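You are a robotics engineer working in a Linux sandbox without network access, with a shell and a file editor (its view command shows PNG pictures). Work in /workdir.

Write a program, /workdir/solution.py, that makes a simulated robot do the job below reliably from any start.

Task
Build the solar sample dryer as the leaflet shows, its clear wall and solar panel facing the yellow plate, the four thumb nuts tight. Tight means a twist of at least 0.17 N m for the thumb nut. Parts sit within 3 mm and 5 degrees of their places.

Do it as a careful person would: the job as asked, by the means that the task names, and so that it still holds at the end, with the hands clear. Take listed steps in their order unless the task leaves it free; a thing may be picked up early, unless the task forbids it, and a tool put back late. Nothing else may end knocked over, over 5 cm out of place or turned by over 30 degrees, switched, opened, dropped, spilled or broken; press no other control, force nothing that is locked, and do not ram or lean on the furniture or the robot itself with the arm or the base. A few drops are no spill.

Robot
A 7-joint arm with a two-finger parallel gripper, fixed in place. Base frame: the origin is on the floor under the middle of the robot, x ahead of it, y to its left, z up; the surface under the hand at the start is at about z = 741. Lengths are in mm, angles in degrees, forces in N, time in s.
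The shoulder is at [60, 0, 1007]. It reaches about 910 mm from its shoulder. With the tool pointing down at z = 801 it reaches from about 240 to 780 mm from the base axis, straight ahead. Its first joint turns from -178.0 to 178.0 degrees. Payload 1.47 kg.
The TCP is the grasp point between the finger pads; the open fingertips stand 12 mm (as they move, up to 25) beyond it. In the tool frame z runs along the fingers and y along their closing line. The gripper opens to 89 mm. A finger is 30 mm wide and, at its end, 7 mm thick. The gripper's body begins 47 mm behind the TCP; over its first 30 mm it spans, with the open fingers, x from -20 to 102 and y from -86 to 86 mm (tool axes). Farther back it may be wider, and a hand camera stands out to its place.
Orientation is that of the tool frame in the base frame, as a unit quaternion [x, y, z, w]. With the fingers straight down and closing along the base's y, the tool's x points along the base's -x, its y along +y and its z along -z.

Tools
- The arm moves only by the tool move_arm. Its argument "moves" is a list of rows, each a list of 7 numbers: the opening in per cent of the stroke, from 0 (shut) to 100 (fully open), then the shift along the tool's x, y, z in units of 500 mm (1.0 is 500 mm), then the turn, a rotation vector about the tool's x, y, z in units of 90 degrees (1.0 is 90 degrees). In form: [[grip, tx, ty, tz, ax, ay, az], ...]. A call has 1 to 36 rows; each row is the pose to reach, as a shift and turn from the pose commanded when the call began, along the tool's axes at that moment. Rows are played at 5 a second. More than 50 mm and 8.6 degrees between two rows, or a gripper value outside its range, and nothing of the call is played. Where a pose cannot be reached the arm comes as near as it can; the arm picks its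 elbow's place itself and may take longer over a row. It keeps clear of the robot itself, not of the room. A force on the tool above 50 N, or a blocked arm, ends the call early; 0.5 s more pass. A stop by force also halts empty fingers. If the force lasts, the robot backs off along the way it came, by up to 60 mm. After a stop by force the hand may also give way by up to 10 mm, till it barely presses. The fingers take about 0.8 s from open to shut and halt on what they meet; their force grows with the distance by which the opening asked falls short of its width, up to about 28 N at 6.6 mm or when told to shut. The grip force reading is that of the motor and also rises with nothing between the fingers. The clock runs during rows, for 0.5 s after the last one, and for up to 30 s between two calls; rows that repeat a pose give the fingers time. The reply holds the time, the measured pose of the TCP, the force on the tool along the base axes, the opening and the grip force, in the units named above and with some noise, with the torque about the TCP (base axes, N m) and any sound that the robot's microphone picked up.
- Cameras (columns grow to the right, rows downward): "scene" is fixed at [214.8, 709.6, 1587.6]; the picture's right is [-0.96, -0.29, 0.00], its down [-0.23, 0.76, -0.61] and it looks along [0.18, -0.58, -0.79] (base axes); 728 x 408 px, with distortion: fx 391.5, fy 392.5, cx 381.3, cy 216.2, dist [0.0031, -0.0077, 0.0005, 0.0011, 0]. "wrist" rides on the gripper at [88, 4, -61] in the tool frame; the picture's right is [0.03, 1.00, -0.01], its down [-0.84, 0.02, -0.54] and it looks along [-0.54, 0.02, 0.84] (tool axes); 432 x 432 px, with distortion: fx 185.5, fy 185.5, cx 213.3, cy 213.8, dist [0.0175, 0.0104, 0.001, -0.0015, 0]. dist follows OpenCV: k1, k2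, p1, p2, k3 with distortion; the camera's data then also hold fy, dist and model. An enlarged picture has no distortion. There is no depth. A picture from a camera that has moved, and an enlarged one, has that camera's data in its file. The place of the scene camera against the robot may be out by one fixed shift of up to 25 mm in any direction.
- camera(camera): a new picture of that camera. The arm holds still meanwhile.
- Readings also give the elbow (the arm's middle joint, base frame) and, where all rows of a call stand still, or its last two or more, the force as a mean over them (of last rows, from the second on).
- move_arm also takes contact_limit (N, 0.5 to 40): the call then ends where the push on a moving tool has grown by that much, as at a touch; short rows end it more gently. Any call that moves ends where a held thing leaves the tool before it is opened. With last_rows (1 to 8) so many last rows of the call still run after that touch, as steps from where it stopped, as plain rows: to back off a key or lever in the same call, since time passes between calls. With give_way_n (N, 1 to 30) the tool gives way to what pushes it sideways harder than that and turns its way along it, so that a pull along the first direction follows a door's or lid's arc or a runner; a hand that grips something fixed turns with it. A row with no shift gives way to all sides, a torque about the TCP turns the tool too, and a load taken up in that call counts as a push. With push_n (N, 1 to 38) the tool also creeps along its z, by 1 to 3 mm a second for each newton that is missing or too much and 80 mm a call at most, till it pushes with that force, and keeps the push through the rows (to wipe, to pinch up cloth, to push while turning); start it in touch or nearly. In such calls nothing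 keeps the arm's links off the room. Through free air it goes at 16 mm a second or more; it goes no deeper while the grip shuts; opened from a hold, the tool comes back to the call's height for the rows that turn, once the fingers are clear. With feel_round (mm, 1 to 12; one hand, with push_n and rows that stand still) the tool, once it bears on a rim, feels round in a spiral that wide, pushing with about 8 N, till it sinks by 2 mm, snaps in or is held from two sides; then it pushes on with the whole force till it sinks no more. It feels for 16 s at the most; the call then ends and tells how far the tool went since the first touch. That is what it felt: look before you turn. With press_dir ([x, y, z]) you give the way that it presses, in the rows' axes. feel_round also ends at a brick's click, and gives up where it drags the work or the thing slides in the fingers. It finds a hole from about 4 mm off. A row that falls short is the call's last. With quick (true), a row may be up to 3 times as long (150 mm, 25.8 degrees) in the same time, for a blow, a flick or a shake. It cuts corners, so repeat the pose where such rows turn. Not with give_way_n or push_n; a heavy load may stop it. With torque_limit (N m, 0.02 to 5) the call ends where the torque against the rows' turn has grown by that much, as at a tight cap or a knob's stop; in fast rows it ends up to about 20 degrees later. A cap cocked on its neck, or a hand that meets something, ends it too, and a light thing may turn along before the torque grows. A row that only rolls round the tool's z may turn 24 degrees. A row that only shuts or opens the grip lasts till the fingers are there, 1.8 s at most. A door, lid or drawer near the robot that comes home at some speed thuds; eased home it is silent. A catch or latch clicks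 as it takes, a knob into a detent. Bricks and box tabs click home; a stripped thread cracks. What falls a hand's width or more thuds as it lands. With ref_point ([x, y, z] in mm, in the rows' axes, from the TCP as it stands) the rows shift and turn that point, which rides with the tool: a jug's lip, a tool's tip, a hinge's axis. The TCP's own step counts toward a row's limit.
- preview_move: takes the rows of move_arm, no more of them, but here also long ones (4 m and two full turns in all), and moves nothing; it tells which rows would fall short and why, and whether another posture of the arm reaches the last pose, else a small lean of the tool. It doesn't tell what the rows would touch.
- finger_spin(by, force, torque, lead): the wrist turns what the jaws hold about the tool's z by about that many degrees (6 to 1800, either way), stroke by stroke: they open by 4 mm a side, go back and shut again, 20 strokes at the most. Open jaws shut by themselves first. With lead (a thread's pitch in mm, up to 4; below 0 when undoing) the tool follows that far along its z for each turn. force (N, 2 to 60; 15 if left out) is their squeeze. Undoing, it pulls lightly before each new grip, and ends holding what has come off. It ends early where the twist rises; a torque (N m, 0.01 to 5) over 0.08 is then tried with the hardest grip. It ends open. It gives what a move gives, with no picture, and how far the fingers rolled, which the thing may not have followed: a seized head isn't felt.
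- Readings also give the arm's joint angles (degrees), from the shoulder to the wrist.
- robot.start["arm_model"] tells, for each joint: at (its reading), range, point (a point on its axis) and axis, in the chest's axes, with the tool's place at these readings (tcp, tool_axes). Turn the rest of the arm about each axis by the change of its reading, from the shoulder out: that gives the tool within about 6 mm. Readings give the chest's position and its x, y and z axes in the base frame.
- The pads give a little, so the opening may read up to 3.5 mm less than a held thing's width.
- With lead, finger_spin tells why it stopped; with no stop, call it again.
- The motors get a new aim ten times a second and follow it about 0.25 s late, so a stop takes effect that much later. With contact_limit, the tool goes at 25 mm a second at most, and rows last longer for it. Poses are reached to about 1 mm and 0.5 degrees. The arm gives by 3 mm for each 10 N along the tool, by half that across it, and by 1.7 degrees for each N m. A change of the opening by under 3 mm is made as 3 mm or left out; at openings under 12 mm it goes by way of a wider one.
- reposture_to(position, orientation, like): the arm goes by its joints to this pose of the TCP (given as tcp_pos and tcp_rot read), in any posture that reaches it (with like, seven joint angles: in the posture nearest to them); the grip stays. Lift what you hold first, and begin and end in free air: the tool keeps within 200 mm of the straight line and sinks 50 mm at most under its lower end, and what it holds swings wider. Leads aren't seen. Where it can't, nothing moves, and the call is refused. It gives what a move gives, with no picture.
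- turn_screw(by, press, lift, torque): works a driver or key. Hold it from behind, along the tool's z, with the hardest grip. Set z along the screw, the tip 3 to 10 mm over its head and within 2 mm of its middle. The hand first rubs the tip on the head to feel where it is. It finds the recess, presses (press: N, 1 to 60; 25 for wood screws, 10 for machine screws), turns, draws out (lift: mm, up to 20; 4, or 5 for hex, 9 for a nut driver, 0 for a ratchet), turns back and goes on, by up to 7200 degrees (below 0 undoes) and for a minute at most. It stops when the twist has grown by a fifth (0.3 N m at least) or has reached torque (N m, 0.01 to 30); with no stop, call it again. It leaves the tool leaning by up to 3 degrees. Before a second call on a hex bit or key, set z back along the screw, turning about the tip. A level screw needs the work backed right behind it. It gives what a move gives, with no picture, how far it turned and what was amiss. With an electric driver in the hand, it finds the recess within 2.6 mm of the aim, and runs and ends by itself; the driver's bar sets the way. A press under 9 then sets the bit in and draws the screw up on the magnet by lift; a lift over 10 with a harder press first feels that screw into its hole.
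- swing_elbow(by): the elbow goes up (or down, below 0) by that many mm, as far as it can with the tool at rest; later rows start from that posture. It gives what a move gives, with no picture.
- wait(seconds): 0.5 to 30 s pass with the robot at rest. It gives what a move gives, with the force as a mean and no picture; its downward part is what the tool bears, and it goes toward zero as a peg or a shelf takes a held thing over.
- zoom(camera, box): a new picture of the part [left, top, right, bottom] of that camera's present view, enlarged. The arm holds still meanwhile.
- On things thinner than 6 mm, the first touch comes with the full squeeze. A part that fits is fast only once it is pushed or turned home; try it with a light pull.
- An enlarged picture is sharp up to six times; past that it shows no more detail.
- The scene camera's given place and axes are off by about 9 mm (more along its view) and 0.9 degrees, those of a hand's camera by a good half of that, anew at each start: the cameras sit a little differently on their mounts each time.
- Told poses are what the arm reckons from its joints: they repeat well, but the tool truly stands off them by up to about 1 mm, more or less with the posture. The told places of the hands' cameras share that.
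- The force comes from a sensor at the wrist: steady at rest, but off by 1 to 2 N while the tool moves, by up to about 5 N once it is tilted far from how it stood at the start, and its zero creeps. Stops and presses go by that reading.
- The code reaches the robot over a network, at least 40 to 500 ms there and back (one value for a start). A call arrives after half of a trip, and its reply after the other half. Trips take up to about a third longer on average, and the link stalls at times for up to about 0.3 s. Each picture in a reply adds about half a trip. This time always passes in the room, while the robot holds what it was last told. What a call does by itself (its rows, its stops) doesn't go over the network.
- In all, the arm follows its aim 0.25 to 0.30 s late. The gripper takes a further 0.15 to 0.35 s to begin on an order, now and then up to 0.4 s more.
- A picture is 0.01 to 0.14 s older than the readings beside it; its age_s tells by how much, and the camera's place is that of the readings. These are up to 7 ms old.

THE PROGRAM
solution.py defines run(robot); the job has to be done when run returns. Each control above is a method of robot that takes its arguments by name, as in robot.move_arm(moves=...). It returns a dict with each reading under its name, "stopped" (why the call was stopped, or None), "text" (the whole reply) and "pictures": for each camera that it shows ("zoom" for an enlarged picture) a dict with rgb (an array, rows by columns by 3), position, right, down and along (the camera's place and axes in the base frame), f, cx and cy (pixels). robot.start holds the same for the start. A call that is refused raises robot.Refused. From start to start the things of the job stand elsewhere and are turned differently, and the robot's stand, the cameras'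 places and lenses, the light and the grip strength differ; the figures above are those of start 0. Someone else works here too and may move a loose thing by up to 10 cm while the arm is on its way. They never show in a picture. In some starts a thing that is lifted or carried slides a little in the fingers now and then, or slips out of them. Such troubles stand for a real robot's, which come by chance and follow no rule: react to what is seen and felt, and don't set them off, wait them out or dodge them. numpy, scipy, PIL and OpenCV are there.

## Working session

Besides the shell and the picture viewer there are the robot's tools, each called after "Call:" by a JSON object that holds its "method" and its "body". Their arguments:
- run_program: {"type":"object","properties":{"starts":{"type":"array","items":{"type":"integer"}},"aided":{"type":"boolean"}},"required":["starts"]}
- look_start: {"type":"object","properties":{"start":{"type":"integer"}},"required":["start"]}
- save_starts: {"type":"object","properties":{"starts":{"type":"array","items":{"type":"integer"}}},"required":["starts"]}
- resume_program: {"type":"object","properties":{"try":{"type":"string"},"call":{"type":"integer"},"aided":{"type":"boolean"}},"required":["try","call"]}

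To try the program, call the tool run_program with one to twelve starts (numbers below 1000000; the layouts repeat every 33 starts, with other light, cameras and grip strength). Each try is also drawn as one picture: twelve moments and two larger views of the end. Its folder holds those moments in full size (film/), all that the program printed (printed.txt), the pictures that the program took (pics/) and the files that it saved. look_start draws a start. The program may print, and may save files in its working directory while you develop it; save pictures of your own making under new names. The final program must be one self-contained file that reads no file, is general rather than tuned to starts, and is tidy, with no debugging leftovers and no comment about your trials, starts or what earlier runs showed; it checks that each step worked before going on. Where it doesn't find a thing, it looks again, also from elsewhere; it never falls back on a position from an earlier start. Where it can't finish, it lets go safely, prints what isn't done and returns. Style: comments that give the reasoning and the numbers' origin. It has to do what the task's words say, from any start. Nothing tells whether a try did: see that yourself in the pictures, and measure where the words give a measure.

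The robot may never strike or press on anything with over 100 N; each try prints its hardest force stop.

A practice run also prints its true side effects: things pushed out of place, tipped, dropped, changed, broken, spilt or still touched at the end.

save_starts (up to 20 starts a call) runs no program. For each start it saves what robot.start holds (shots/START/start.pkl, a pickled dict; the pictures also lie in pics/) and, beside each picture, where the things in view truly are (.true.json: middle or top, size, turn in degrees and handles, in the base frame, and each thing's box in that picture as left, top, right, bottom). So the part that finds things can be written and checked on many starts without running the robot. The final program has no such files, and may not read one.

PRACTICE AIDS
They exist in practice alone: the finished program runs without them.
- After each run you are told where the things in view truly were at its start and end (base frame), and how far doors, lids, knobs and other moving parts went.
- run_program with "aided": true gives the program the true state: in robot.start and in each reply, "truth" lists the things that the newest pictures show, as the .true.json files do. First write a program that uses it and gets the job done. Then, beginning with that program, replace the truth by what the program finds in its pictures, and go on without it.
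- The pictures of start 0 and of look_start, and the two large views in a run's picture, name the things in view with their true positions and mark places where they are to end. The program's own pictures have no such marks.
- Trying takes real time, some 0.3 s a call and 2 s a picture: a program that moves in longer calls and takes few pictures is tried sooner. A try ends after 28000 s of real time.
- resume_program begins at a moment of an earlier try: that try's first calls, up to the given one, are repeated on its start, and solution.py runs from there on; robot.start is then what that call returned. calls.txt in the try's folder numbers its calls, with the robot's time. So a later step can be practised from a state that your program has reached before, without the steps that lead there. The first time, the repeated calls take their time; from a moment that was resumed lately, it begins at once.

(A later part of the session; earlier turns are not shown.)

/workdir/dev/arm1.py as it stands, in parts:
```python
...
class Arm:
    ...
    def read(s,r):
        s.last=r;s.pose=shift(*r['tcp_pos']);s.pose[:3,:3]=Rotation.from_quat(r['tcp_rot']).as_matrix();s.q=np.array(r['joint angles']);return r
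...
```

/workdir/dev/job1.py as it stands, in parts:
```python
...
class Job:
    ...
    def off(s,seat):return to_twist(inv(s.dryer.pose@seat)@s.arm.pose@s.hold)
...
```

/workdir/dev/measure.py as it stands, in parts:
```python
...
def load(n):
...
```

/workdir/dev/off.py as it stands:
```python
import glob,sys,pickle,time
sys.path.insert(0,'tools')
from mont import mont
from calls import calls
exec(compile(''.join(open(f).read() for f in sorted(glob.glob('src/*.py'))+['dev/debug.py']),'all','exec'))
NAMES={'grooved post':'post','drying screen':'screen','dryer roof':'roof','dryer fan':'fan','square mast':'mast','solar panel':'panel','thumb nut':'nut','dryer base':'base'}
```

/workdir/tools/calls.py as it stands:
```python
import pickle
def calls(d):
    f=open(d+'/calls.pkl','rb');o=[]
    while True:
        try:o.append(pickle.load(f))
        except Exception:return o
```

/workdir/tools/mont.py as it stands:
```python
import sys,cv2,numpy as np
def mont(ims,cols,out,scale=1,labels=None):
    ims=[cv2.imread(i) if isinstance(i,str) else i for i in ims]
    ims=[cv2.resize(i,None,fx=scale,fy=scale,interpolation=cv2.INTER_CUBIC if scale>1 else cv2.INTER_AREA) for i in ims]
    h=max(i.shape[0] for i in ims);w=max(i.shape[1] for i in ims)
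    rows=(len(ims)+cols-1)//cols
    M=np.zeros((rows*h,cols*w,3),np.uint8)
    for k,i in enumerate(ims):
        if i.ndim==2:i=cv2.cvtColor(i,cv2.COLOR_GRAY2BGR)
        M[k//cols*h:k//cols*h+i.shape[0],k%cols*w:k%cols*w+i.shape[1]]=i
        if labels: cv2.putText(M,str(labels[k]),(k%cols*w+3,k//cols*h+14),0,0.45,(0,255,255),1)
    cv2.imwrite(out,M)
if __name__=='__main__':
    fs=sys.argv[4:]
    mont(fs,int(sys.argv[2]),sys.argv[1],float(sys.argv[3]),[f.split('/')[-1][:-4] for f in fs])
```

```bash
cd /workdir && grep "bore\|back\|width\|stopped\|Error" runs/016_start0/printed.txt | tr -s ' ' | cut -c1-120; python - <<'E'
exec(open('dev/off.py').read())
out,s,b=pickle.load(open('runs/016_start0/under.pkl','rb'))
mont([d['rgb'][:,:,::-1] if n=='rack' else d['rgb'][:,148:580,::-1] for n,d,P in out],5,'v/a.png',.9)
E
```

```text
 60.3 width 54.1 54.08 28.0 [ 0.08 -0.05 -0.04] [-0.09 -0.07 0. 0.06 0. -0.08]
 95.0 bore [-0.77 -0.27 56.4 -0.06 0.04 0.12] [ 0.2 -0.1 0.2]
 103.8 back [-0.36 -0.66 0.36 -0.04 -0.03 0.08]
 119.2 width 22.1 23.6 28.0 [ 0.21 -0.35 0.07] [-0.02 -0.12 0.02 0. -0.08 0.03]
 144.0 back [ 0.24 0.22 1. 0.12 -0.22 0.24]
 156.7 width 42.4 42.37 27.7 [ 0.3 -0.38 0.2 ] [ 0.35 -0.47 -0.49 0.07 0.21 0.12]
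 182.7 back [-0.17 0.37 0.6 0.03 0.07 0.24]
 196.6 width 4.0 3.77 25.5 [ 0.2 -0.47 0.39] [ 0.23 0.14 -0.85 -0.22 0.04 -0.22]
 221.1 back [ 0.44 -0.44 1.05 -0.01 -0.21 -0.11]
 232.9 width 4.0 3.77 25.4 [ 0.11 -0.24 0.54] [ 0.37 0.18 -0.41 0.13 0.08 -0.2 ]
 262.7 back [-0.78 0.21 1.01 0.12 0.01 0.04]
 277.7 width 23.2 23.12 28.0 [ 0.19 -0.29 0.26] [-0.09 -0.9 0.03 0.14 0.05 0.04]
 304.5 back [ 0.28 -0.48 0.9 -0.02 -0.27 0.07]
```

View /workdir/v/a.png

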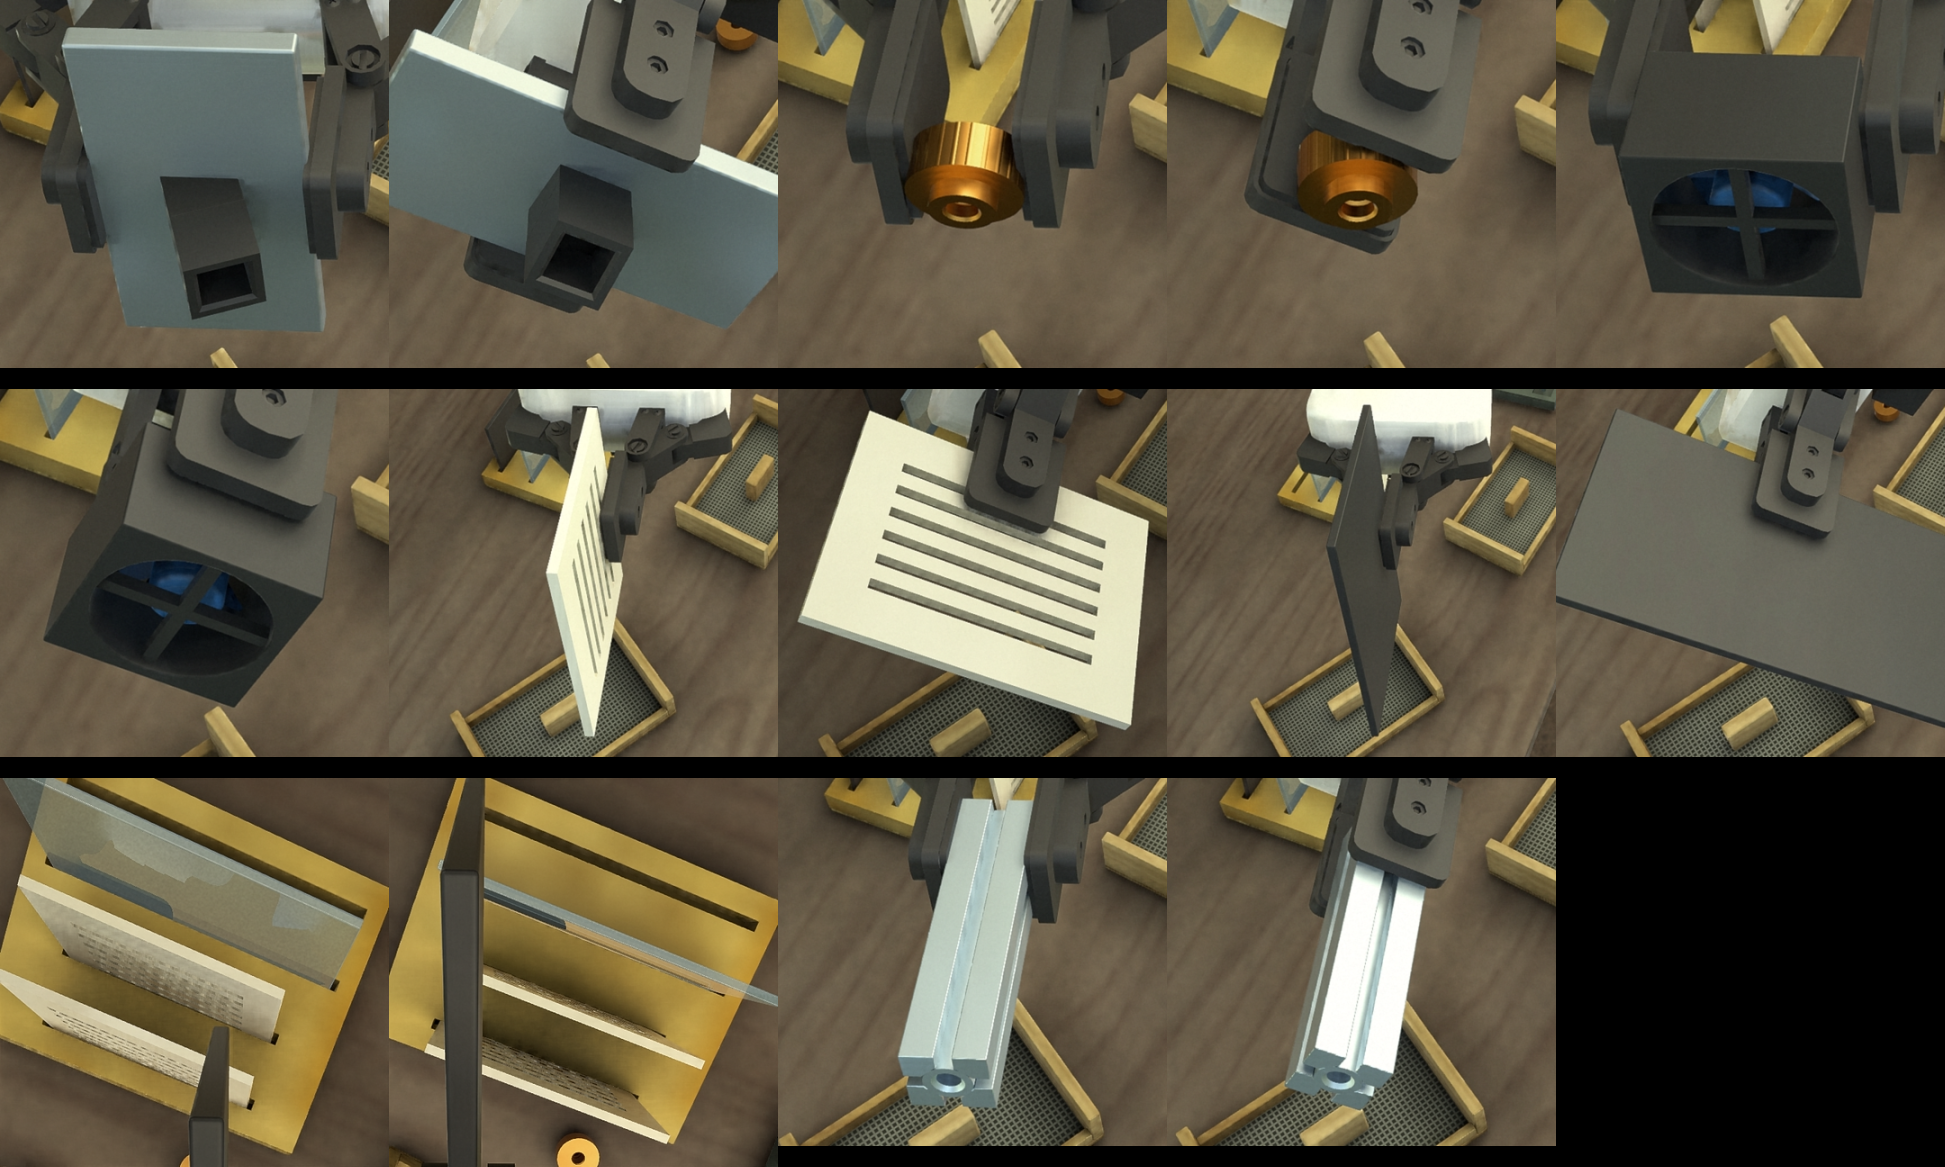

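```bash
cd /workdir && wc -l src/*.py dev/*.py tools/*.py && cat src/a_base.py src/b_shape.py
```

```text
  112 src/a_base.py
  160 src/b_shape.py
  161 src/c_models.py
  228 src/d_view.py
  117 src/e_arm.py
   73 src/f_world.py
   87 src/g_find.py
   34 src/h_plan.py
   63 dev/arm1.py
   47 dev/collect.py
   60 dev/collect2.py
   31 dev/debug.py
  139 dev/job1.py
   24 dev/lib0.py
   41 dev/m2.py
   42 dev/m3.py
   36 dev/m4.py
   31 dev/m5.py
   62 dev/measure.py
    6 dev/off.py
   18 dev/under.py
    7 tools/build.py
    6 tools/calls.py
   15 tools/mont.py
   18 tools/tab.py
 1618 total
"""Builds the solar sample dryer."""
import copy
import itertools
from functools import cached_property

import cv2
import numpy as np
from scipy.optimize import least_squares
from scipy.spatial.transform import Rotation

UP = np.array([0.0, 0.0, 1.0])


# ---------------------------------------------------------------------------------------------
# Poses: 4 x 4 matrices, lengths in mm, angles in degrees
# ---------------------------------------------------------------------------------------------

def shift(x=0.0, y=0.0, z=0.0):
    pose = np.eye(4)
    pose[:3, 3] = x, y, z
    return pose


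def turn(x=0.0, y=0.0, z=0.0):
    """The pose that turns by this rotation vector."""
    pose = np.eye(4)
    pose[:3, :3] = cv2.Rodrigues(np.radians([float(x), float(y), float(z)]))[0]
    return pose


def inv(pose):
    out = np.eye(4)
    out[:3, :3] = pose[:3, :3].T
    out[:3, 3] = -pose[:3, :3].T @ pose[:3, 3]
    return out


def apply(pose, points):
    return np.asarray(points, float) @ pose[:3, :3].T + pose[:3, 3]


def to_twist(pose):
    """Shift and rotation vector of a pose, as six numbers."""
    return np.r_[pose[:3, 3], Rotation.from_matrix(pose[:3, :3]).as_rotvec(degrees=True)]


def from_twist(six):
    return shift(*six[:3]) @ turn(*six[3:6])


def from_twists(shifts, turns):
    """Many poses at once."""
    poses = np.tile(np.eye(4), (len(turns), 1, 1))
    poses[:, :3, 3] = shifts
    if len(turns):
        poses[:, :3, :3] = Rotation.from_rotvec(turns, degrees=True).as_matrix()
    return poses


def gap(a, b):
    """Distance and angle between two poses."""
    six = to_twist(inv(a) @ b)
    return np.linalg.norm(six[:3]), np.linalg.norm(six[3:])


def raised(pose, height):
    return shift(z=height) @ pose


def scaled(pose, scale):
    return shift(*pose[:3, 3] * (scale - 1)) @ pose


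def unit(v):
    v = np.asarray(v, float)
    return v / (np.linalg.norm(v, axis=-1, keepdims=True) + 1e-12)


def heading(v):
    return np.degrees(np.arctan2(v[1], v[0]))


def angle_between(a, b):
    return np.degrees(np.arccos(np.clip(unit(a) @ unit(b), -1, 1)))


def turn_onto(a, b):
    """The least turn that takes direction a to direction b."""
    axis = np.cross(a, b)
    if np.linalg.norm(axis) < 1e-9:
        axis = np.cross(a, np.eye(3)[np.abs(a).argmin()])
    return turn(*unit(axis) * angle_between(a, b))


def about(point, motion):
    """The motion, with that point as its pivot."""
    return shift(*point) @ motion @ shift(*-np.asarray(point, float))


def wrap(angle, period=360.0):
    return (angle + period / 2) % period - period / 2


def pointing_down(point, yaw, lean=0.0):
    """A tool pose with the camera on the side `yaw`; `lean` swings the fingers to that side."""
    return shift(*point) @ turn(z=yaw) @ turn(x=180) @ turn(y=lean)


class Trouble(Exception):
    """A step did not work out."""


# ---------------------------------------------------------------------------------------------
# Solids made of boxes and upright cylinders
# ---------------------------------------------------------------------------------------------

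CORNERS = np.array(list(itertools.product((-1.0, 1.0), repeat=3)))
QUARTERS = [(1, 1), (-1, 1), (-1, -1), (1, -1)]


def box(x, y, z, frame=np.eye(4)):
    """A box as (pose, half sizes). A side is a (from, to) pair, or a length about the origin."""
    ends = np.array([sorted(s) if np.ndim(s) else (-s / 2, s / 2) for s in (x, y, z)], float)
    return frame @ shift(*ends.mean(1)), (ends[:, 1] - ends[:, 0]) / 2


def square_tube(outer, inner, z, frame=np.eye(4)):
    rims = [(s * inner / 2, s * outer / 2) for s in (-1, 1)]
    return [box(r, outer, z, frame) for r in rims] + [box(inner, r, z, frame) for r in rims]


def outline(width, depth, frame):
    """The four sides of a rectangle, each as a pair of points."""
    corners = apply(frame, [(a * width / 2, b * depth / 2, 0) for a, b in QUARTERS])
    return list(zip(corners, np.roll(corners, 1, 0)))


def placed(pose, boxes):
    return [(pose @ frame, half) for frame, half in boxes]


def in_boxes(points, boxes):
    """The points in the axes of each box (box, point, axis), and the boxes' half sizes."""
    frames = np.array([frame for frame, _ in boxes])
    local = (np.atleast_2d(points)[None] - frames[:, None, :3, 3]) @ frames[:, :3, :3]
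    return local, np.array([half for _, half in boxes])[:, None]


def box_distances(points, boxes):
    """The distance (box, point) of each point from each box; below zero inside."""
    local, half = in_boxes(points, boxes)
    beyond = np.abs(local) - half
    return np.linalg.norm(np.maximum(beyond, 0), axis=2) + np.minimum(beyond.max(2), 0)


def distances(points, boxes):
    return box_distances(points, boxes).min(0) if boxes else np.full(len(points), np.inf)


def boxes_near(point, radius, boxes):
    if not boxes:
        return []
    return [b for b, d in zip(boxes, box_distances(point, boxes)[:, 0]) if d < radius]


def hidden(points, eye, boxes):
    """Which points have a box between them and the eye."""
    if not boxes or not len(points):
        return np.zeros(len(points), bool)
    start, half = in_boxes(points, boxes)
    way = in_boxes(eye, boxes)[0] - start + 1e-9
    # Boxes are shrunk a hair so that they don't hide their own edges.
    a, b = (0.03 - half - start) / way, (half - 0.03 - start) / way
    enter, leave = np.minimum(a, b).max(2), np.maximum(a, b).min(2)
    return ((enter < leave) & (leave > 0) & (enter < 1)).any(0)


def skin(boxes, spacing):
    """Points that cover the faces of the boxes, and their middles."""
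    points = [[frame[:3, 3] for frame, _ in boxes]]
    for frame, half in boxes:
        ticks = [np.linspace(-1, 1, int(np.ceil(2 * h / spacing)) + 1) for h in half]
        grid = np.stack(np.meshgrid(*ticks), -1).reshape(-1, 3)
        points.append(apply(frame, grid[np.abs(grid).max(1) == 1] * half))
    return np.concatenate(points)


def line_samples(a, b, spacing):
    """Rows of point and direction along a line, keeping off its ends."""
    a, b = np.asarray(a, float), np.asarray(b, float)
    count = max(6, int(np.linalg.norm(b - a) / spacing + 1.37))  # short edges tell where a part ends
    along = (np.arange(count)[:, None] + 0.5) / count
    return np.c_[a + along * (b - a), np.tile(unit(b - a), (count, 1))]


def circle_samples(x, y, z, radius, spacing):
    count = 4 * max(3, int(1.6 * radius / spacing + 0.37))
    a = (np.arange(count) + 0.5) * 2 * np.pi / count
    c, s = np.cos(a), np.sin(a)
    return np.c_[x + radius * c, y + radius * s, z + 0 * a, -s, c, 0 * a]


class Shape:
    """A solid and the edges that it shows.

    cylinders: (x, y, radius, bottom, top). circles (x, y, z, radius) and lines (pairs of points)
    are the rims of holes and printed marks. filling: boxes that are solid but show no edges.
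    """

    def __init__(self, scale, spacing, boxes=(), cylinders=(), circles=(), lines=(), filling=()):
        circles = [*circles, *[(x, y, z, r) for x, y, r, *ends in cylinders for z in ends]]
        runs = [line_samples(a, b, spacing) for a, b in lines] + self.box_edges(list(boxes), spacing)
        self.edges = np.concatenate(runs + [circle_samples(*c, spacing) for c in circles])
        self.edges[:, :3] *= scale
        self.spacing = spacing
        self.cylinders = np.reshape(cylinders, (-1, 5)) * scale
        # The stretches that a line finder may pick up; it sees a round rim as short chords.
        sides = [(1.5 * run[0, :3] - 0.5 * run[1, :3], 1.5 * run[-1, :3] - 0.5 * run[-2, :3])
                 for run in runs[len(lines):] if len(run) > 2]
        sides += [[(x + 0.97 * r, y + 0.45 * r * s, z) for s in (-1, 1)] for x, y, z, r in circles if r > 10]
        self.sides = np.array(sides) * scale
        # A fan of inscribed boxes stands in for a cylinder as an obstacle.
        cores = [box(1.84 * r, 0.76 * r, ends, shift(x, y) @ turn(z=a))
                 for x, y, r, *ends in cylinders for a in (0, 45, 90, 135)]
        self.boxes = [(scaled(frame, scale), half * scale) for frame, half in [*boxes, *cores, *filling]]
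        self.skin = skin(self.boxes, 14)
        self.measure()

    def measure(self):
        self.middle, self.size = (self.skin.min(0) + self.skin.max(0)) / 2, np.ptp(self.skin, axis=0)
        self.radius = np.linalg.norm(self.skin - self.middle, axis=1).max()

    def joined(self, other, pose):
        """This shape with another one standing upright on it at that pose."""
        both = copy.copy(self)
        edges = np.c_[apply(pose, other.edges[:, :3]), other.edges[:, 3:] @ pose[:3, :3].T]
        x, y, z = pose[:3, 3]
        both.edges = np.r_[self.edges, edges]
        both.sides = np.r_[self.sides, apply(pose, other.sides)]
        both.cylinders = np.r_[self.cylinders, other.cylinders + [x, y, 0, z, z]]
        both.boxes = self.boxes + placed(pose, other.boxes)
        both.skin = np.r_[self.skin, apply(pose, other.skin)]
        both.measure()
        return both

    @staticmethod
    def box_edges(boxes, spacing):
        """Edges of the union: round a true edge, one or three of the four quarters are solid."""
        edges = []
        for (frame, half), axis, (a, b) in itertools.product(boxes, range(3), QUARTERS):
            along, u, v = np.roll(np.eye(3), -axis, 0)
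            ends = apply(frame, [(a * u + b * v + s * along) * half for s in (-1, 1)])
            rows = line_samples(*ends, spacing)
            solid = sum(distances(rows[:, :3] + frame[:3, :3] @ (c * u + d * v) * 0.1, boxes) < 0
                        for c, d in QUARTERS)
            edges.append(rows[solid % 2 == 1])
        return edges

    def edges_from(self, eye):
        """The edges that show from a point in the shape's own axes."""
        edges = [self.edges]
        for x, y, radius, bottom, top in self.cylinders:
            way = eye[:2] - (x, y)
            if np.hypot(*way) > 2 * radius:
                spread = np.arccos(radius / np.hypot(*way))
                for a in np.radians(heading(way)) + np.array([-spread, spread]):
                    side = x + radius * np.cos(a), y + radius * np.sin(a)
                    edges.append(line_samples((*side, bottom), (*side, top), 2 * self.spacing))
        edges = np.concatenate(edges)
        return edges[~hidden(edges[:, :3], eye, self.boxes)]
```

```bash
cd /workdir && cat src/c_models.py src/d_view.py
```

```text
# ---------------------------------------------------------------------------------------------
# The kit. Sizes are measured from enlarged pictures, for a base 210 mm long; all parts share one
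# scale, which is measured on the base. A part's origin is the middle of its foot. The base's
# yellow plate, and the low edge of the solar panel, are on the side of -y.
# ---------------------------------------------------------------------------------------------

RODS = [(85 * a, 65 * b) for a, b in QUARTERS]
POCKET_FLOOR, DECK, EAVES, ROOF_TOP, ROD_TOP = 17, 22, 112, 118, 129  # heights over the bench
WALL_HEIGHT, LONG_WALL, SHORT_WALL = 88, 153.6, 113.6
SCREEN_HEIGHT, HANDLE_TOP = 38, 34
MAST_Y, MAST_LENGTH = 60, 75  # the mast's socket lies behind the roof's middle
PANEL_BORE = 22  # depth of the socket under the panel
PANEL_FACE = shift(z=33) @ turn(x=20) @ shift(z=3)
RACK_SLOTS, RACK_FLOOR = (-54, -18, 18, 54), 4
HOLDER_FLOOR, HOLDER_PEG = 6, 90  # the holder's origin lies under the mast's place


def make_shapes(scale):
    sides = (-1, 1)
    cell_x, cell_y = 102.4 / 6, 49.0 / 2
    cells = [PANEL_FACE @ shift((i - 2.5) * cell_x, j * cell_y / 2) for i in range(6) for j in sides]
    return {
        "base": Shape(
            scale, 3, [box(209.6, 169.6, (0, DECK)), box(100.3, (-85.4, -79.7), (2, DECK + 0.4))],
            cylinders=[(x, y, 3, DECK, 119) for x, y in RODS],
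            circles=[(x, y, ROD_TOP, 2.1) for x, y in RODS],
            lines=[line for x, y in RODS for line in outline(25.4, 25.4, shift(x, y, DECK))]),
        "post": Shape(
            scale, 2, [box((2.45 * a, 11.93 * a), (2.45 * b, 11.93 * b), (0, 95)) for a, b in QUARTERS],
            circles=[(0, 0, z, 4.6) for z in (0, 95)], filling=[box(13, 13, (0, 95))]),
        "black wall": Shape(scale, 2, [box(LONG_WALL, 3.9, (0, WALL_HEIGHT))]),
        "clear wall": Shape(scale, 2, [box(LONG_WALL, 3.9, (0, WALL_HEIGHT))]),
        "louvred wall": Shape(scale, 2, [box(SHORT_WALL, 3.9, (0, WALL_HEIGHT))]),
        "screen": Shape(
            scale, 3, [box((73 * s, 80.9 * s), 101.8, (0, SCREEN_HEIGHT)) for s in sides]
            + [box(146, (45.1 * s, 50.9 * s), (0, 15.5)) for s in sides]
            + [box(39.6, 11.8, (3, HANDLE_TOP)), box(146, 90.2, (0, 3))]),
        "roof": Shape(
            scale, 3, [box(203.8, 163.8, (0, 6))] + square_tube(52.2, 46, (6, 20))
            + square_tube(20.9, 13, (6, 26), shift(y=MAST_Y)),
            circles=[(x, y, 6, 3.6) for x, y in RODS], lines=outline(36, 36, shift(z=6))),
        "nut": Shape(scale, 1.5, cylinders=[(0, 0, 12.2, 3, 14)], circles=[(0, 0, 14, 3.7)],
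                     filling=[box(12, 12, (0, 3))]),
        "fan": Shape(scale, 2, [box(43.8, 43.8, (0, 28))], circles=[(0, 0, 28, 19)]),
        "mast": Shape(
            scale, 2, [box(12, 12, (1.3, MAST_LENGTH - 1.3))], filling=[box(9.8, 9.8, (0, MAST_LENGTH))],
            lines=[line for z in (0, MAST_LENGTH) for line in outline(9.9, 9.9, shift(z=z))]),
        "panel": Shape(
            scale, 3, [box(109.9, 55.9, (-6, 0), PANEL_FACE), box(19, 19, (0, 30))],
            lines=[line for cell in cells for line in outline(cell_x - 0.6, cell_y - 0.6, cell)]),
        "rack": Shape(scale, 4, [box(179, 143, (0, 20))]),
        "leaflet": Shape(scale, 8, [box(420, (6, 306), (-0.5, 0), turn(x=60))],
                         filling=[box(416, (8, 304), (-60, -1), turn(x=60))]),
        "holder": Shape(scale, 3, [box(49.6, (-20, 129), (0, HOLDER_FLOOR)),
                                   *square_tube(28, 13.5, (HOLDER_FLOOR, 23)),
                                   box(11.7, 11.7, (HOLDER_FLOOR, 32), shift(y=HOLDER_PEG))]),
    }


def symmetries(name, shape):
    """The turns that leave a thing looking the same."""
    ways = {"post": 4, "fan": 4, "mast": 4, "nut": 12, "screen": 2, "wall": 2, "rack": 2}
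    kind = name.split()[-1]
    flips = (0, 180) if kind in ("post", "mast", "wall") else (0,)
    return [about(shape.middle, turn(x=flip)) @ turn(z=yaw)
            for flip in flips for yaw in np.arange(0, 360, 360 / ways.get(kind, 1))]


def rests(name, shape):
    """The poses in which a thing lies still on a level floor, the usual one first."""
    tips = {"post": (0, 90), "mast": (0, 90), "wall": (90,), "screen": (0, 90, 180),
            "nut": (0, 90, 180), "fan": (0, 90, 180),
            "panel": (0, -67, 40, 160)}.get(name.split()[-1], (0,))  # from the panel's convex hull
    turns = [turn(x=tip) for tip in tips]
    return [raised(t, -apply(t, shape.skin)[:, 2].min()) if tip else t for t, tip in zip(turns, tips)]


# ---------------------------------------------------------------------------------------------
# The robot's own geometry, from its data sheet and its arm model
# ---------------------------------------------------------------------------------------------

SHOULDER = np.array([60.0, 0.0, 1007.0])
UPPER_ARM, UPPER_CRANK = 297.7, 10.16  # length, and angle to the axis of joint 3
FOREARM, FORE_CRANK = 351.2, 12.75  # length, and angle to the axis of joint 5
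WRIST_ASIDE, WRIST_BEHIND = 76.0, 247.0  # from the TCP to where joints 5 and 6 cross
STROKE = 89.0
ROUGH_BENCH = 741.0  # good to about 10 mm; only aims the first pictures


def fingertip(opening):
    """How far the tips stand beyond the TCP (measured by touch): the fingers swing on arcs."""
    return np.interp(opening, [0, 27, 40, 54, 72, 89], [25.4, 25.4, 24.5, 22.7, 18.8, 12.9])


def hand_boxes(opening, camera):
    """The hand in the tool's axes, the two pads first. camera: its pose on the tool."""
    tip, inner = fingertip(opening), opening / 2
    fingers = [(30, (inner, inner + 7), (tip - 38, tip)),
               (20, (inner + 2, inner + 13), (tip - 45, tip - 22)),
               (24, (inner, inner + 22), (tip - 66, tip - 42)),
               (20, (10, inner + 43), (-92, tip - 62))]
    boxes = [box(x, (s * y[0], s * y[1]), z) for x, y, z in fingers for s in (-1, 1)]
    return boxes + [box(42, 104, (-80, -47)), box(76, 108, (-150, -80)), box(84, 84, (-250, -150)),
                    box((-66, -30), 50, (-140, -80)),  # the cable box on the back of the hand
                    box(30, 30, (-32, -1), camera), box((30, 95), 16, (-140, -85))]


def posture(pose):
    """Joint angles that reach a pose with the elbow straight up, and the wrist's distance."""
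    x, z, tcp = pose[:3, 0], pose[:3, 2], pose[:3, 3] - SHOULDER
    fore = unit(tcp * [1, 1, 0])
    for _ in range(7):  # the wrist's place and the forearm's direction depend on each other
        aside = unit(fore - z * (fore @ z))
        wrist = tcp - WRIST_BEHIND * z - WRIST_ASIDE * aside
        span = np.linalg.norm(wrist)
        d = min(max(span, 100), UPPER_ARM + FOREARM - 0.01)
        bend = np.degrees(np.arccos((d * d - UPPER_ARM**2 - FOREARM**2) / (2 * UPPER_ARM * FOREARM)))
        lift = np.degrees(np.arccos((UPPER_ARM**2 + d * d - FOREARM**2) / (2 * UPPER_ARM * d)))
        j2 = np.degrees(np.arccos(wrist[2] / span)) - lift - UPPER_CRANK
        j4 = bend + UPPER_CRANK + FORE_CRANK
        out = unit(wrist * [1, 1, 0])
        fore = unit(0.5 * fore + out * np.sin(np.radians(j2 + j4)) + UP * np.cos(np.radians(j2 + j4)))
    hinge, side = unit(np.cross(fore, z)), np.array([-out[1], out[0], 0])
    j5 = heading([side @ hinge, np.cross(side, hinge) @ fore])
    j7 = heading([aside @ x, -aside @ pose[:3, 1]])
    return np.array([heading(wrist), j2, 0, j4, j5, angle_between(fore, z), j7]), span


def strain(pose):
    """Zero for a comfortable pose, one at the edge of what the arm can do, more beyond it."""
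    joints, span = posture(pose)
    return max(0, (span - 590) / 55, (joints[3] - 160) / 17, (abs(joints[6]) - 125) / 45,
               (abs(joints[4]) - 70) / 50, (22 - joints[5]) / 14,
               (-45 - joints[1]) / 25)  # leaning far back, the elbow nears the camera's pole


def to_polar(pose):
    """Bearing and distance from joint 1, height, the tool's tilt (two numbers) and its roll.

    A straight line in these numbers goes round the robot and never through the roll's end stop.
    """
    offset = pose[:3, 3] - SHOULDER
    local = turn(x=180) @ turn(z=-heading(offset)) @ pose
    tilt = unit(np.cross(UP, local[:3, 2])) * angle_between(UP, local[:3, 2])
    roll = heading((turn(*-tilt) @ local)[:3, 0])
    return np.array([heading(offset), np.hypot(*offset[:2]), pose[2, 3], *tilt[:2], roll])


def from_polar(six):
    bearing, distance, height, tilt_x, tilt_y, roll = six
    return pointing_down(at_bearing(bearing, distance, height), bearing) @ turn(tilt_x, tilt_y) @ turn(z=roll)


def at_bearing(bearing, distance, height):
    return apply(shift(*SHOULDER[:2]) @ turn(z=bearing), [distance, 0, height])


def bearing_of(point):
    return heading(point - SHOULDER), np.hypot(*(point - SHOULDER)[:2])


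# ---------------------------------------------------------------------------------------------
# Pictures, and fitting a shape's edges to them
# ---------------------------------------------------------------------------------------------

def camera_pose(picture):
    pose = shift(*picture["position"])
    axes = np.column_stack([picture["right"], picture["down"], picture["along"]])
    pose[:3, :3] = Rotation.from_matrix(axes).as_matrix()
    return pose


def sample(image, pixels):
    """Interpolated values at an (n, m, 2) array of pixels; zero outside the picture."""
    return cv2.remap(image, pixels.astype(np.float32), None, cv2.INTER_LINEAR)


def slopes(tones, blur):
    smooth = cv2.GaussianBlur(tones, (0, 0), blur)
    return cv2.Scharr(smooth, -1, 1, 0, scale=1 / 32), cv2.Scharr(smooth, -1, 0, 1, scale=1 / 32)


def edge_code(tones, blur, floor):
    """Per pixel, cosine and sine of twice the slope's direction, fading out on weak slopes.

    Doubling the angle drops the sign of the contrast, which the light decides. Dividing by the
    neighbourhood's energy thins strong edges and quietens wood grain.
    """
    gx, gy = slopes(tones, blur)
    xx, yy, xy = (gx * gx).sum(2), (gy * gy).sum(2), (gx * gy).sum(2)
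    energy = 0.7 * (xx + yy) + 0.6 * cv2.GaussianBlur(xx + yy, (0, 0), 2.5 * blur) + floor**2
    return np.dstack([(xx - yy) / energy, 2 * xy / energy])


def doubled(normals):
    c, s = normals[..., 0], normals[..., 1]
    return np.stack([c * c - s * s, 2 * c * s], -1)


class View:
    """An enlarged, so undistorted, picture. `robot` are the robot's boxes when it was taken."""

    def __init__(self, picture, correction, robot, doubt):
        self.rgb = picture["rgb"]
        self.pose = camera_pose(picture) @ correction
        self.f, self.centre = picture["f"], np.array([picture["cx"], picture["cy"]]) - 0.5
        self.size = np.array(self.rgb.shape[1::-1])
        self.robot = robot
        self.doubt = doubt  # how far off the camera's place may be, mm
        # On a log scale an edge is as strong in the shade as in the sun.
        self.tones = np.log(self.rgb.astype(np.float32) + 40)
        self.gx, self.gy = slopes(self.tones, 0.9)
        self.grain = float(np.percentile(np.sqrt((self.gx**2 + self.gy**2).sum(2)), 35))

    @property
    def eye(self):
        return self.pose[:3, 3]

    @cached_property
    def fine_code(self):
        return edge_code(self.tones, 1.0, 2.2 * self.grain)

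    @cached_property
    def coarse_code(self):
        return edge_code(self.tones, 1.6, 1.5 * self.grain)

    @cached_property
    def strokes(self):
        """The picture's straight edges, each as the two rays through its ends."""
        red, green, _ = cv2.split(self.tones)
        layers = (125 * (self.tones.mean(2) - np.log(40)),
                  cv2.GaussianBlur(128 + 400 * (red - green - np.median(red - green)), (0, 0), 1))
        finder = cv2.createLineSegmentDetector(quant=1.2)
        found = [finder.detect(np.clip(layer, 0, 255).astype(np.uint8))[0] for layer in layers]
        ends = np.concatenate([np.zeros((0, 2, 2))] + [f.reshape(-1, 2, 2) for f in found if f is not None])
        ends = ends[np.linalg.norm(ends[:, 0] - ends[:, 1], axis=1) > 5]
        return unit(np.insert((ends - self.centre) / self.f, 2, 1, axis=2)) @ self.pose[:3, :3].T

    def match(self, points, directions, code):
        """How well edges (sets of points and directions in the camera's axes) lie on those of the
        picture, and the weight of each: its length as seen, or nothing outside the picture."""
        pixels = self.pixels(points)
        seen = directions[..., :2] - points[..., :2] * (directions[..., 2:] / np.maximum(points[..., 2:], 1))
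        length = np.hypot(seen[..., 0], seen[..., 1]) + 1e-6
        match = -sample(code, pixels) * doubled(seen / length[..., None])
        inside = (pixels > 3) & (pixels < self.size - 4)
        return match[..., 0] + match[..., 1], length * (inside[..., 0] & inside[..., 1])

    def pixels(self, local):
        return self.centre + self.f * local[..., :2] / np.maximum(local[..., 2:], 1)

    def project(self, points):
        return self.pixels(apply(inv(self.pose), points))

    def shows(self, points, boxes=()):
        pixels = self.project(points)
        inside = np.all((pixels > 3) & (pixels < self.size - 4), axis=1)
        inside[inside] = ~hidden(points[inside], self.eye, [*self.robot, *boxes])
        return inside

    def colours(self, points, boxes=()):
        """The colours of those of the points that show."""
        columns, rows = np.rint(self.project(points[self.shows(points, boxes)])).astype(int).T
        return self.rgb[rows, columns].astype(float)

    def edges(self, shape, pose, others):
        """The shape's edge points that show (in its own axes), their pixels and pixel normals."""
        edges = shape.edges_from(apply(np.linalg.inv(pose), self.eye))
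        edges = edges[self.shows(apply(pose, edges[:, :3]), others)]
        pixels = self.project(apply(pose, edges[:, :3]))
        ahead = self.project(apply(pose, edges[:, :3] + 0.1 * edges[:, 3:]))
        return edges[:, :3], pixels, unit(ahead - pixels)[:, ::-1] * [1, -1]

    def nearest_edges(self, pixels, normals, reach):
        """For each pixel, how far along its normal the likeliest edge lies, and how clear it is."""
        steps = np.arange(-np.ceil(reach) - 0.5, np.ceil(reach) + 1, 0.5)
        track = pixels[:, None] + steps[:, None] * normals[:, None]
        gx, gy = (cv2.remap(g, track.astype(np.float32), None, cv2.INTER_CUBIC)
                  for g in (self.gx, self.gy))
        nx, ny = normals[:, None, :1], normals[:, None, 1:]
        across, along = ((gx * nx + gy * ny)**2).sum(2), ((gx * ny - gy * nx)**2).sum(2)
        # A faint ripple beside a strong edge is the camera's sharpening.
        rival = cv2.dilate(across, np.ones((1, 13)))
        clear = (across / (across + 6 * along + 0.03 * rival + (2.5 * self.grain)**2))[:, 1:-1]
        before, here, after = across[:, :-2], across[:, 1:-1], across[:, 2:]
        clear = clear * ((here > before) & (here >= after) & (clear > 0.3))
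        best = (clear * np.exp(-1.5 * (steps[1:-1] / reach)**2)).argmax(1)
        rows = np.arange(len(pixels))
        a, b, c = (np.sqrt(v[rows, best]) for v in (before, here, after))
        between = np.clip((a - c) / (2 * (a - 2 * b + c) - 1e-12), -1, 1)
        return steps[1:-1][best] + 0.5 * between, clear[rows, best]

    def pixels_per_mm(self, point):
        return self.f / max(apply(inv(self.pose), point)[2], 20)


def fit_edges(shape, views, place, spread, others, reaches=(1.5, 1.0, 0.6, 0.4)):
    """Finds the numbers x for which the shape at place(x, view) lies on the pictures' edges.

    spread: how far each number is expected to be from zero. reaches: how far (mm) each round
    looks for edges. Each camera may also shift by its doubt. Returns x and the share of the
    expected edges that were found.
    """
    count = len(spread)
    spread = np.r_[spread, np.repeat([view.doubt for view in views], 3)]
    x, share = np.zeros(len(spread)), 0.0  # in units of the spread

    def pose_in(x, k):
        x = x * spread
        return shift(*x[count + 3 * k:count + 3 * k + 3]) @ place(x[:count], views[k])

    for reach in reaches:
        found = []
        for k, view in enumerate(views):
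            pose = pose_in(x, k)
            points, pixels, normals = view.edges(shape, pose, others)
            if len(points) < 8:
                continue
            scale = view.pixels_per_mm(apply(pose, points.mean(0)))
            window = max(1.5, reach * scale)
            offset, clear = view.nearest_edges(pixels, normals, window)
            slope = np.zeros((len(points), len(x)))
            for i in [*range(count), *range(count + 3 * k, count + 3 * k + 3)]:
                nudged = view.project(apply(pose_in(x + 0.01 * np.eye(len(x))[i], k), points))
                slope[:, i] = ((nudged - pixels) * normals).sum(1) / 0.01
            # Errors of neighbouring points go together, so each counts as a rather rough reading.
            noise = np.hypot(0.8, 0.3 * scale)
            found.append(np.c_[offset, clear, np.tile([window, noise], (len(points), 1)), slope])
        if not found:
            break
        found = np.concatenate(found)
        (offset, clear, window, noise), slope = found[:, :4].T, found[:, 4:]
        step = np.zeros(len(x))
        for tolerance in (2.0, 1.0, 0.5, 0.35):
            miss = (offset - slope @ step) / window
            weight = clear / (1 + (miss / tolerance)**2)**2 / noise**2
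            step = np.linalg.solve(slope.T * weight @ slope + np.eye(len(x)),
                                   slope.T @ (weight * offset) - x)
        x += step
        share = float(np.mean(clear * (np.abs(offset - slope @ step) < 0.8 * window)))
    return (x * spread)[:count], share


def agreement(shape, pose, views, others):
    """How well the shape's edges lie on those of the pictures (0 is chance, about 0.7 a clear
    sight), and how much of the shape shows, counted in whole sights."""
    total, weight, sights = np.zeros(3), np.full(3, 1e-6), 0.0
    for view in views:
        edges = shape.edges_from(apply(inv(pose), view.eye))
        shown = view.shows(apply(pose, edges[:, :3]), others)
        if shown.any():
            seen, edges = inv(view.pose) @ pose, edges[None, shown]
            match, length = view.match(apply(seen, edges[..., :3]), edges[..., 3:] @ seen[:3, :3].T, view.fine_code)
            axis = np.abs(edges[0, :, 3:]).argmax(1)
            total += np.bincount(axis, (match * length)[0], 3)
            weight += np.bincount(axis, length[0], 3)
            sights += shown.mean()
    # The three axes count nearly alike; else any long line would pass for a long part.
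    return np.average(total / weight, weights=weight / (weight + 20 * sights + 1)), sights


def best_of(shape, views, poses, nominal, others, coarseness):
    """The pose, of many near the nominal one, whose edges best match the pictures."""
    poses, total = np.asarray(poses, np.float32), np.zeros(len(poses))
    for view in views:
        points, _, normals = view.edges(shape, nominal, others)
        if len(points) < 8:
            continue
        every = len(points) // 160 + 1
        blur = max(0.9, 0.4 * coarseness * view.pixels_per_mm(apply(nominal, points.mean(0))))
        code = edge_code(view.tones, blur, 2.2 * view.grain / blur)
        seen = inv(view.pose).astype(np.float32) @ poses
        local = points[::every].astype(np.float32) @ seen[:, :3, :3].transpose(0, 2, 1)
        match = sample(code, view.pixels(local + seen[:, None, :3, 3])) * doubled(normals[::every])
        total += every * match.sum((1, 2))
    return poses[total.argmax()].astype(float) if total.max() > 0 else nominal


def variations(pose, frame, *ticks):
    """The pose moved by every combination of six lists of shifts and turns in that frame."""
    twists = np.array(list(itertools.product(*ticks)), float)
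    return frame @ from_twists(twists[:, :3], twists[:, 3:]) @ (inv(frame) @ pose)


def ticks(limit, step):
    count = int(round(limit / step))
    return np.arange(-count, count + 1) * step
```

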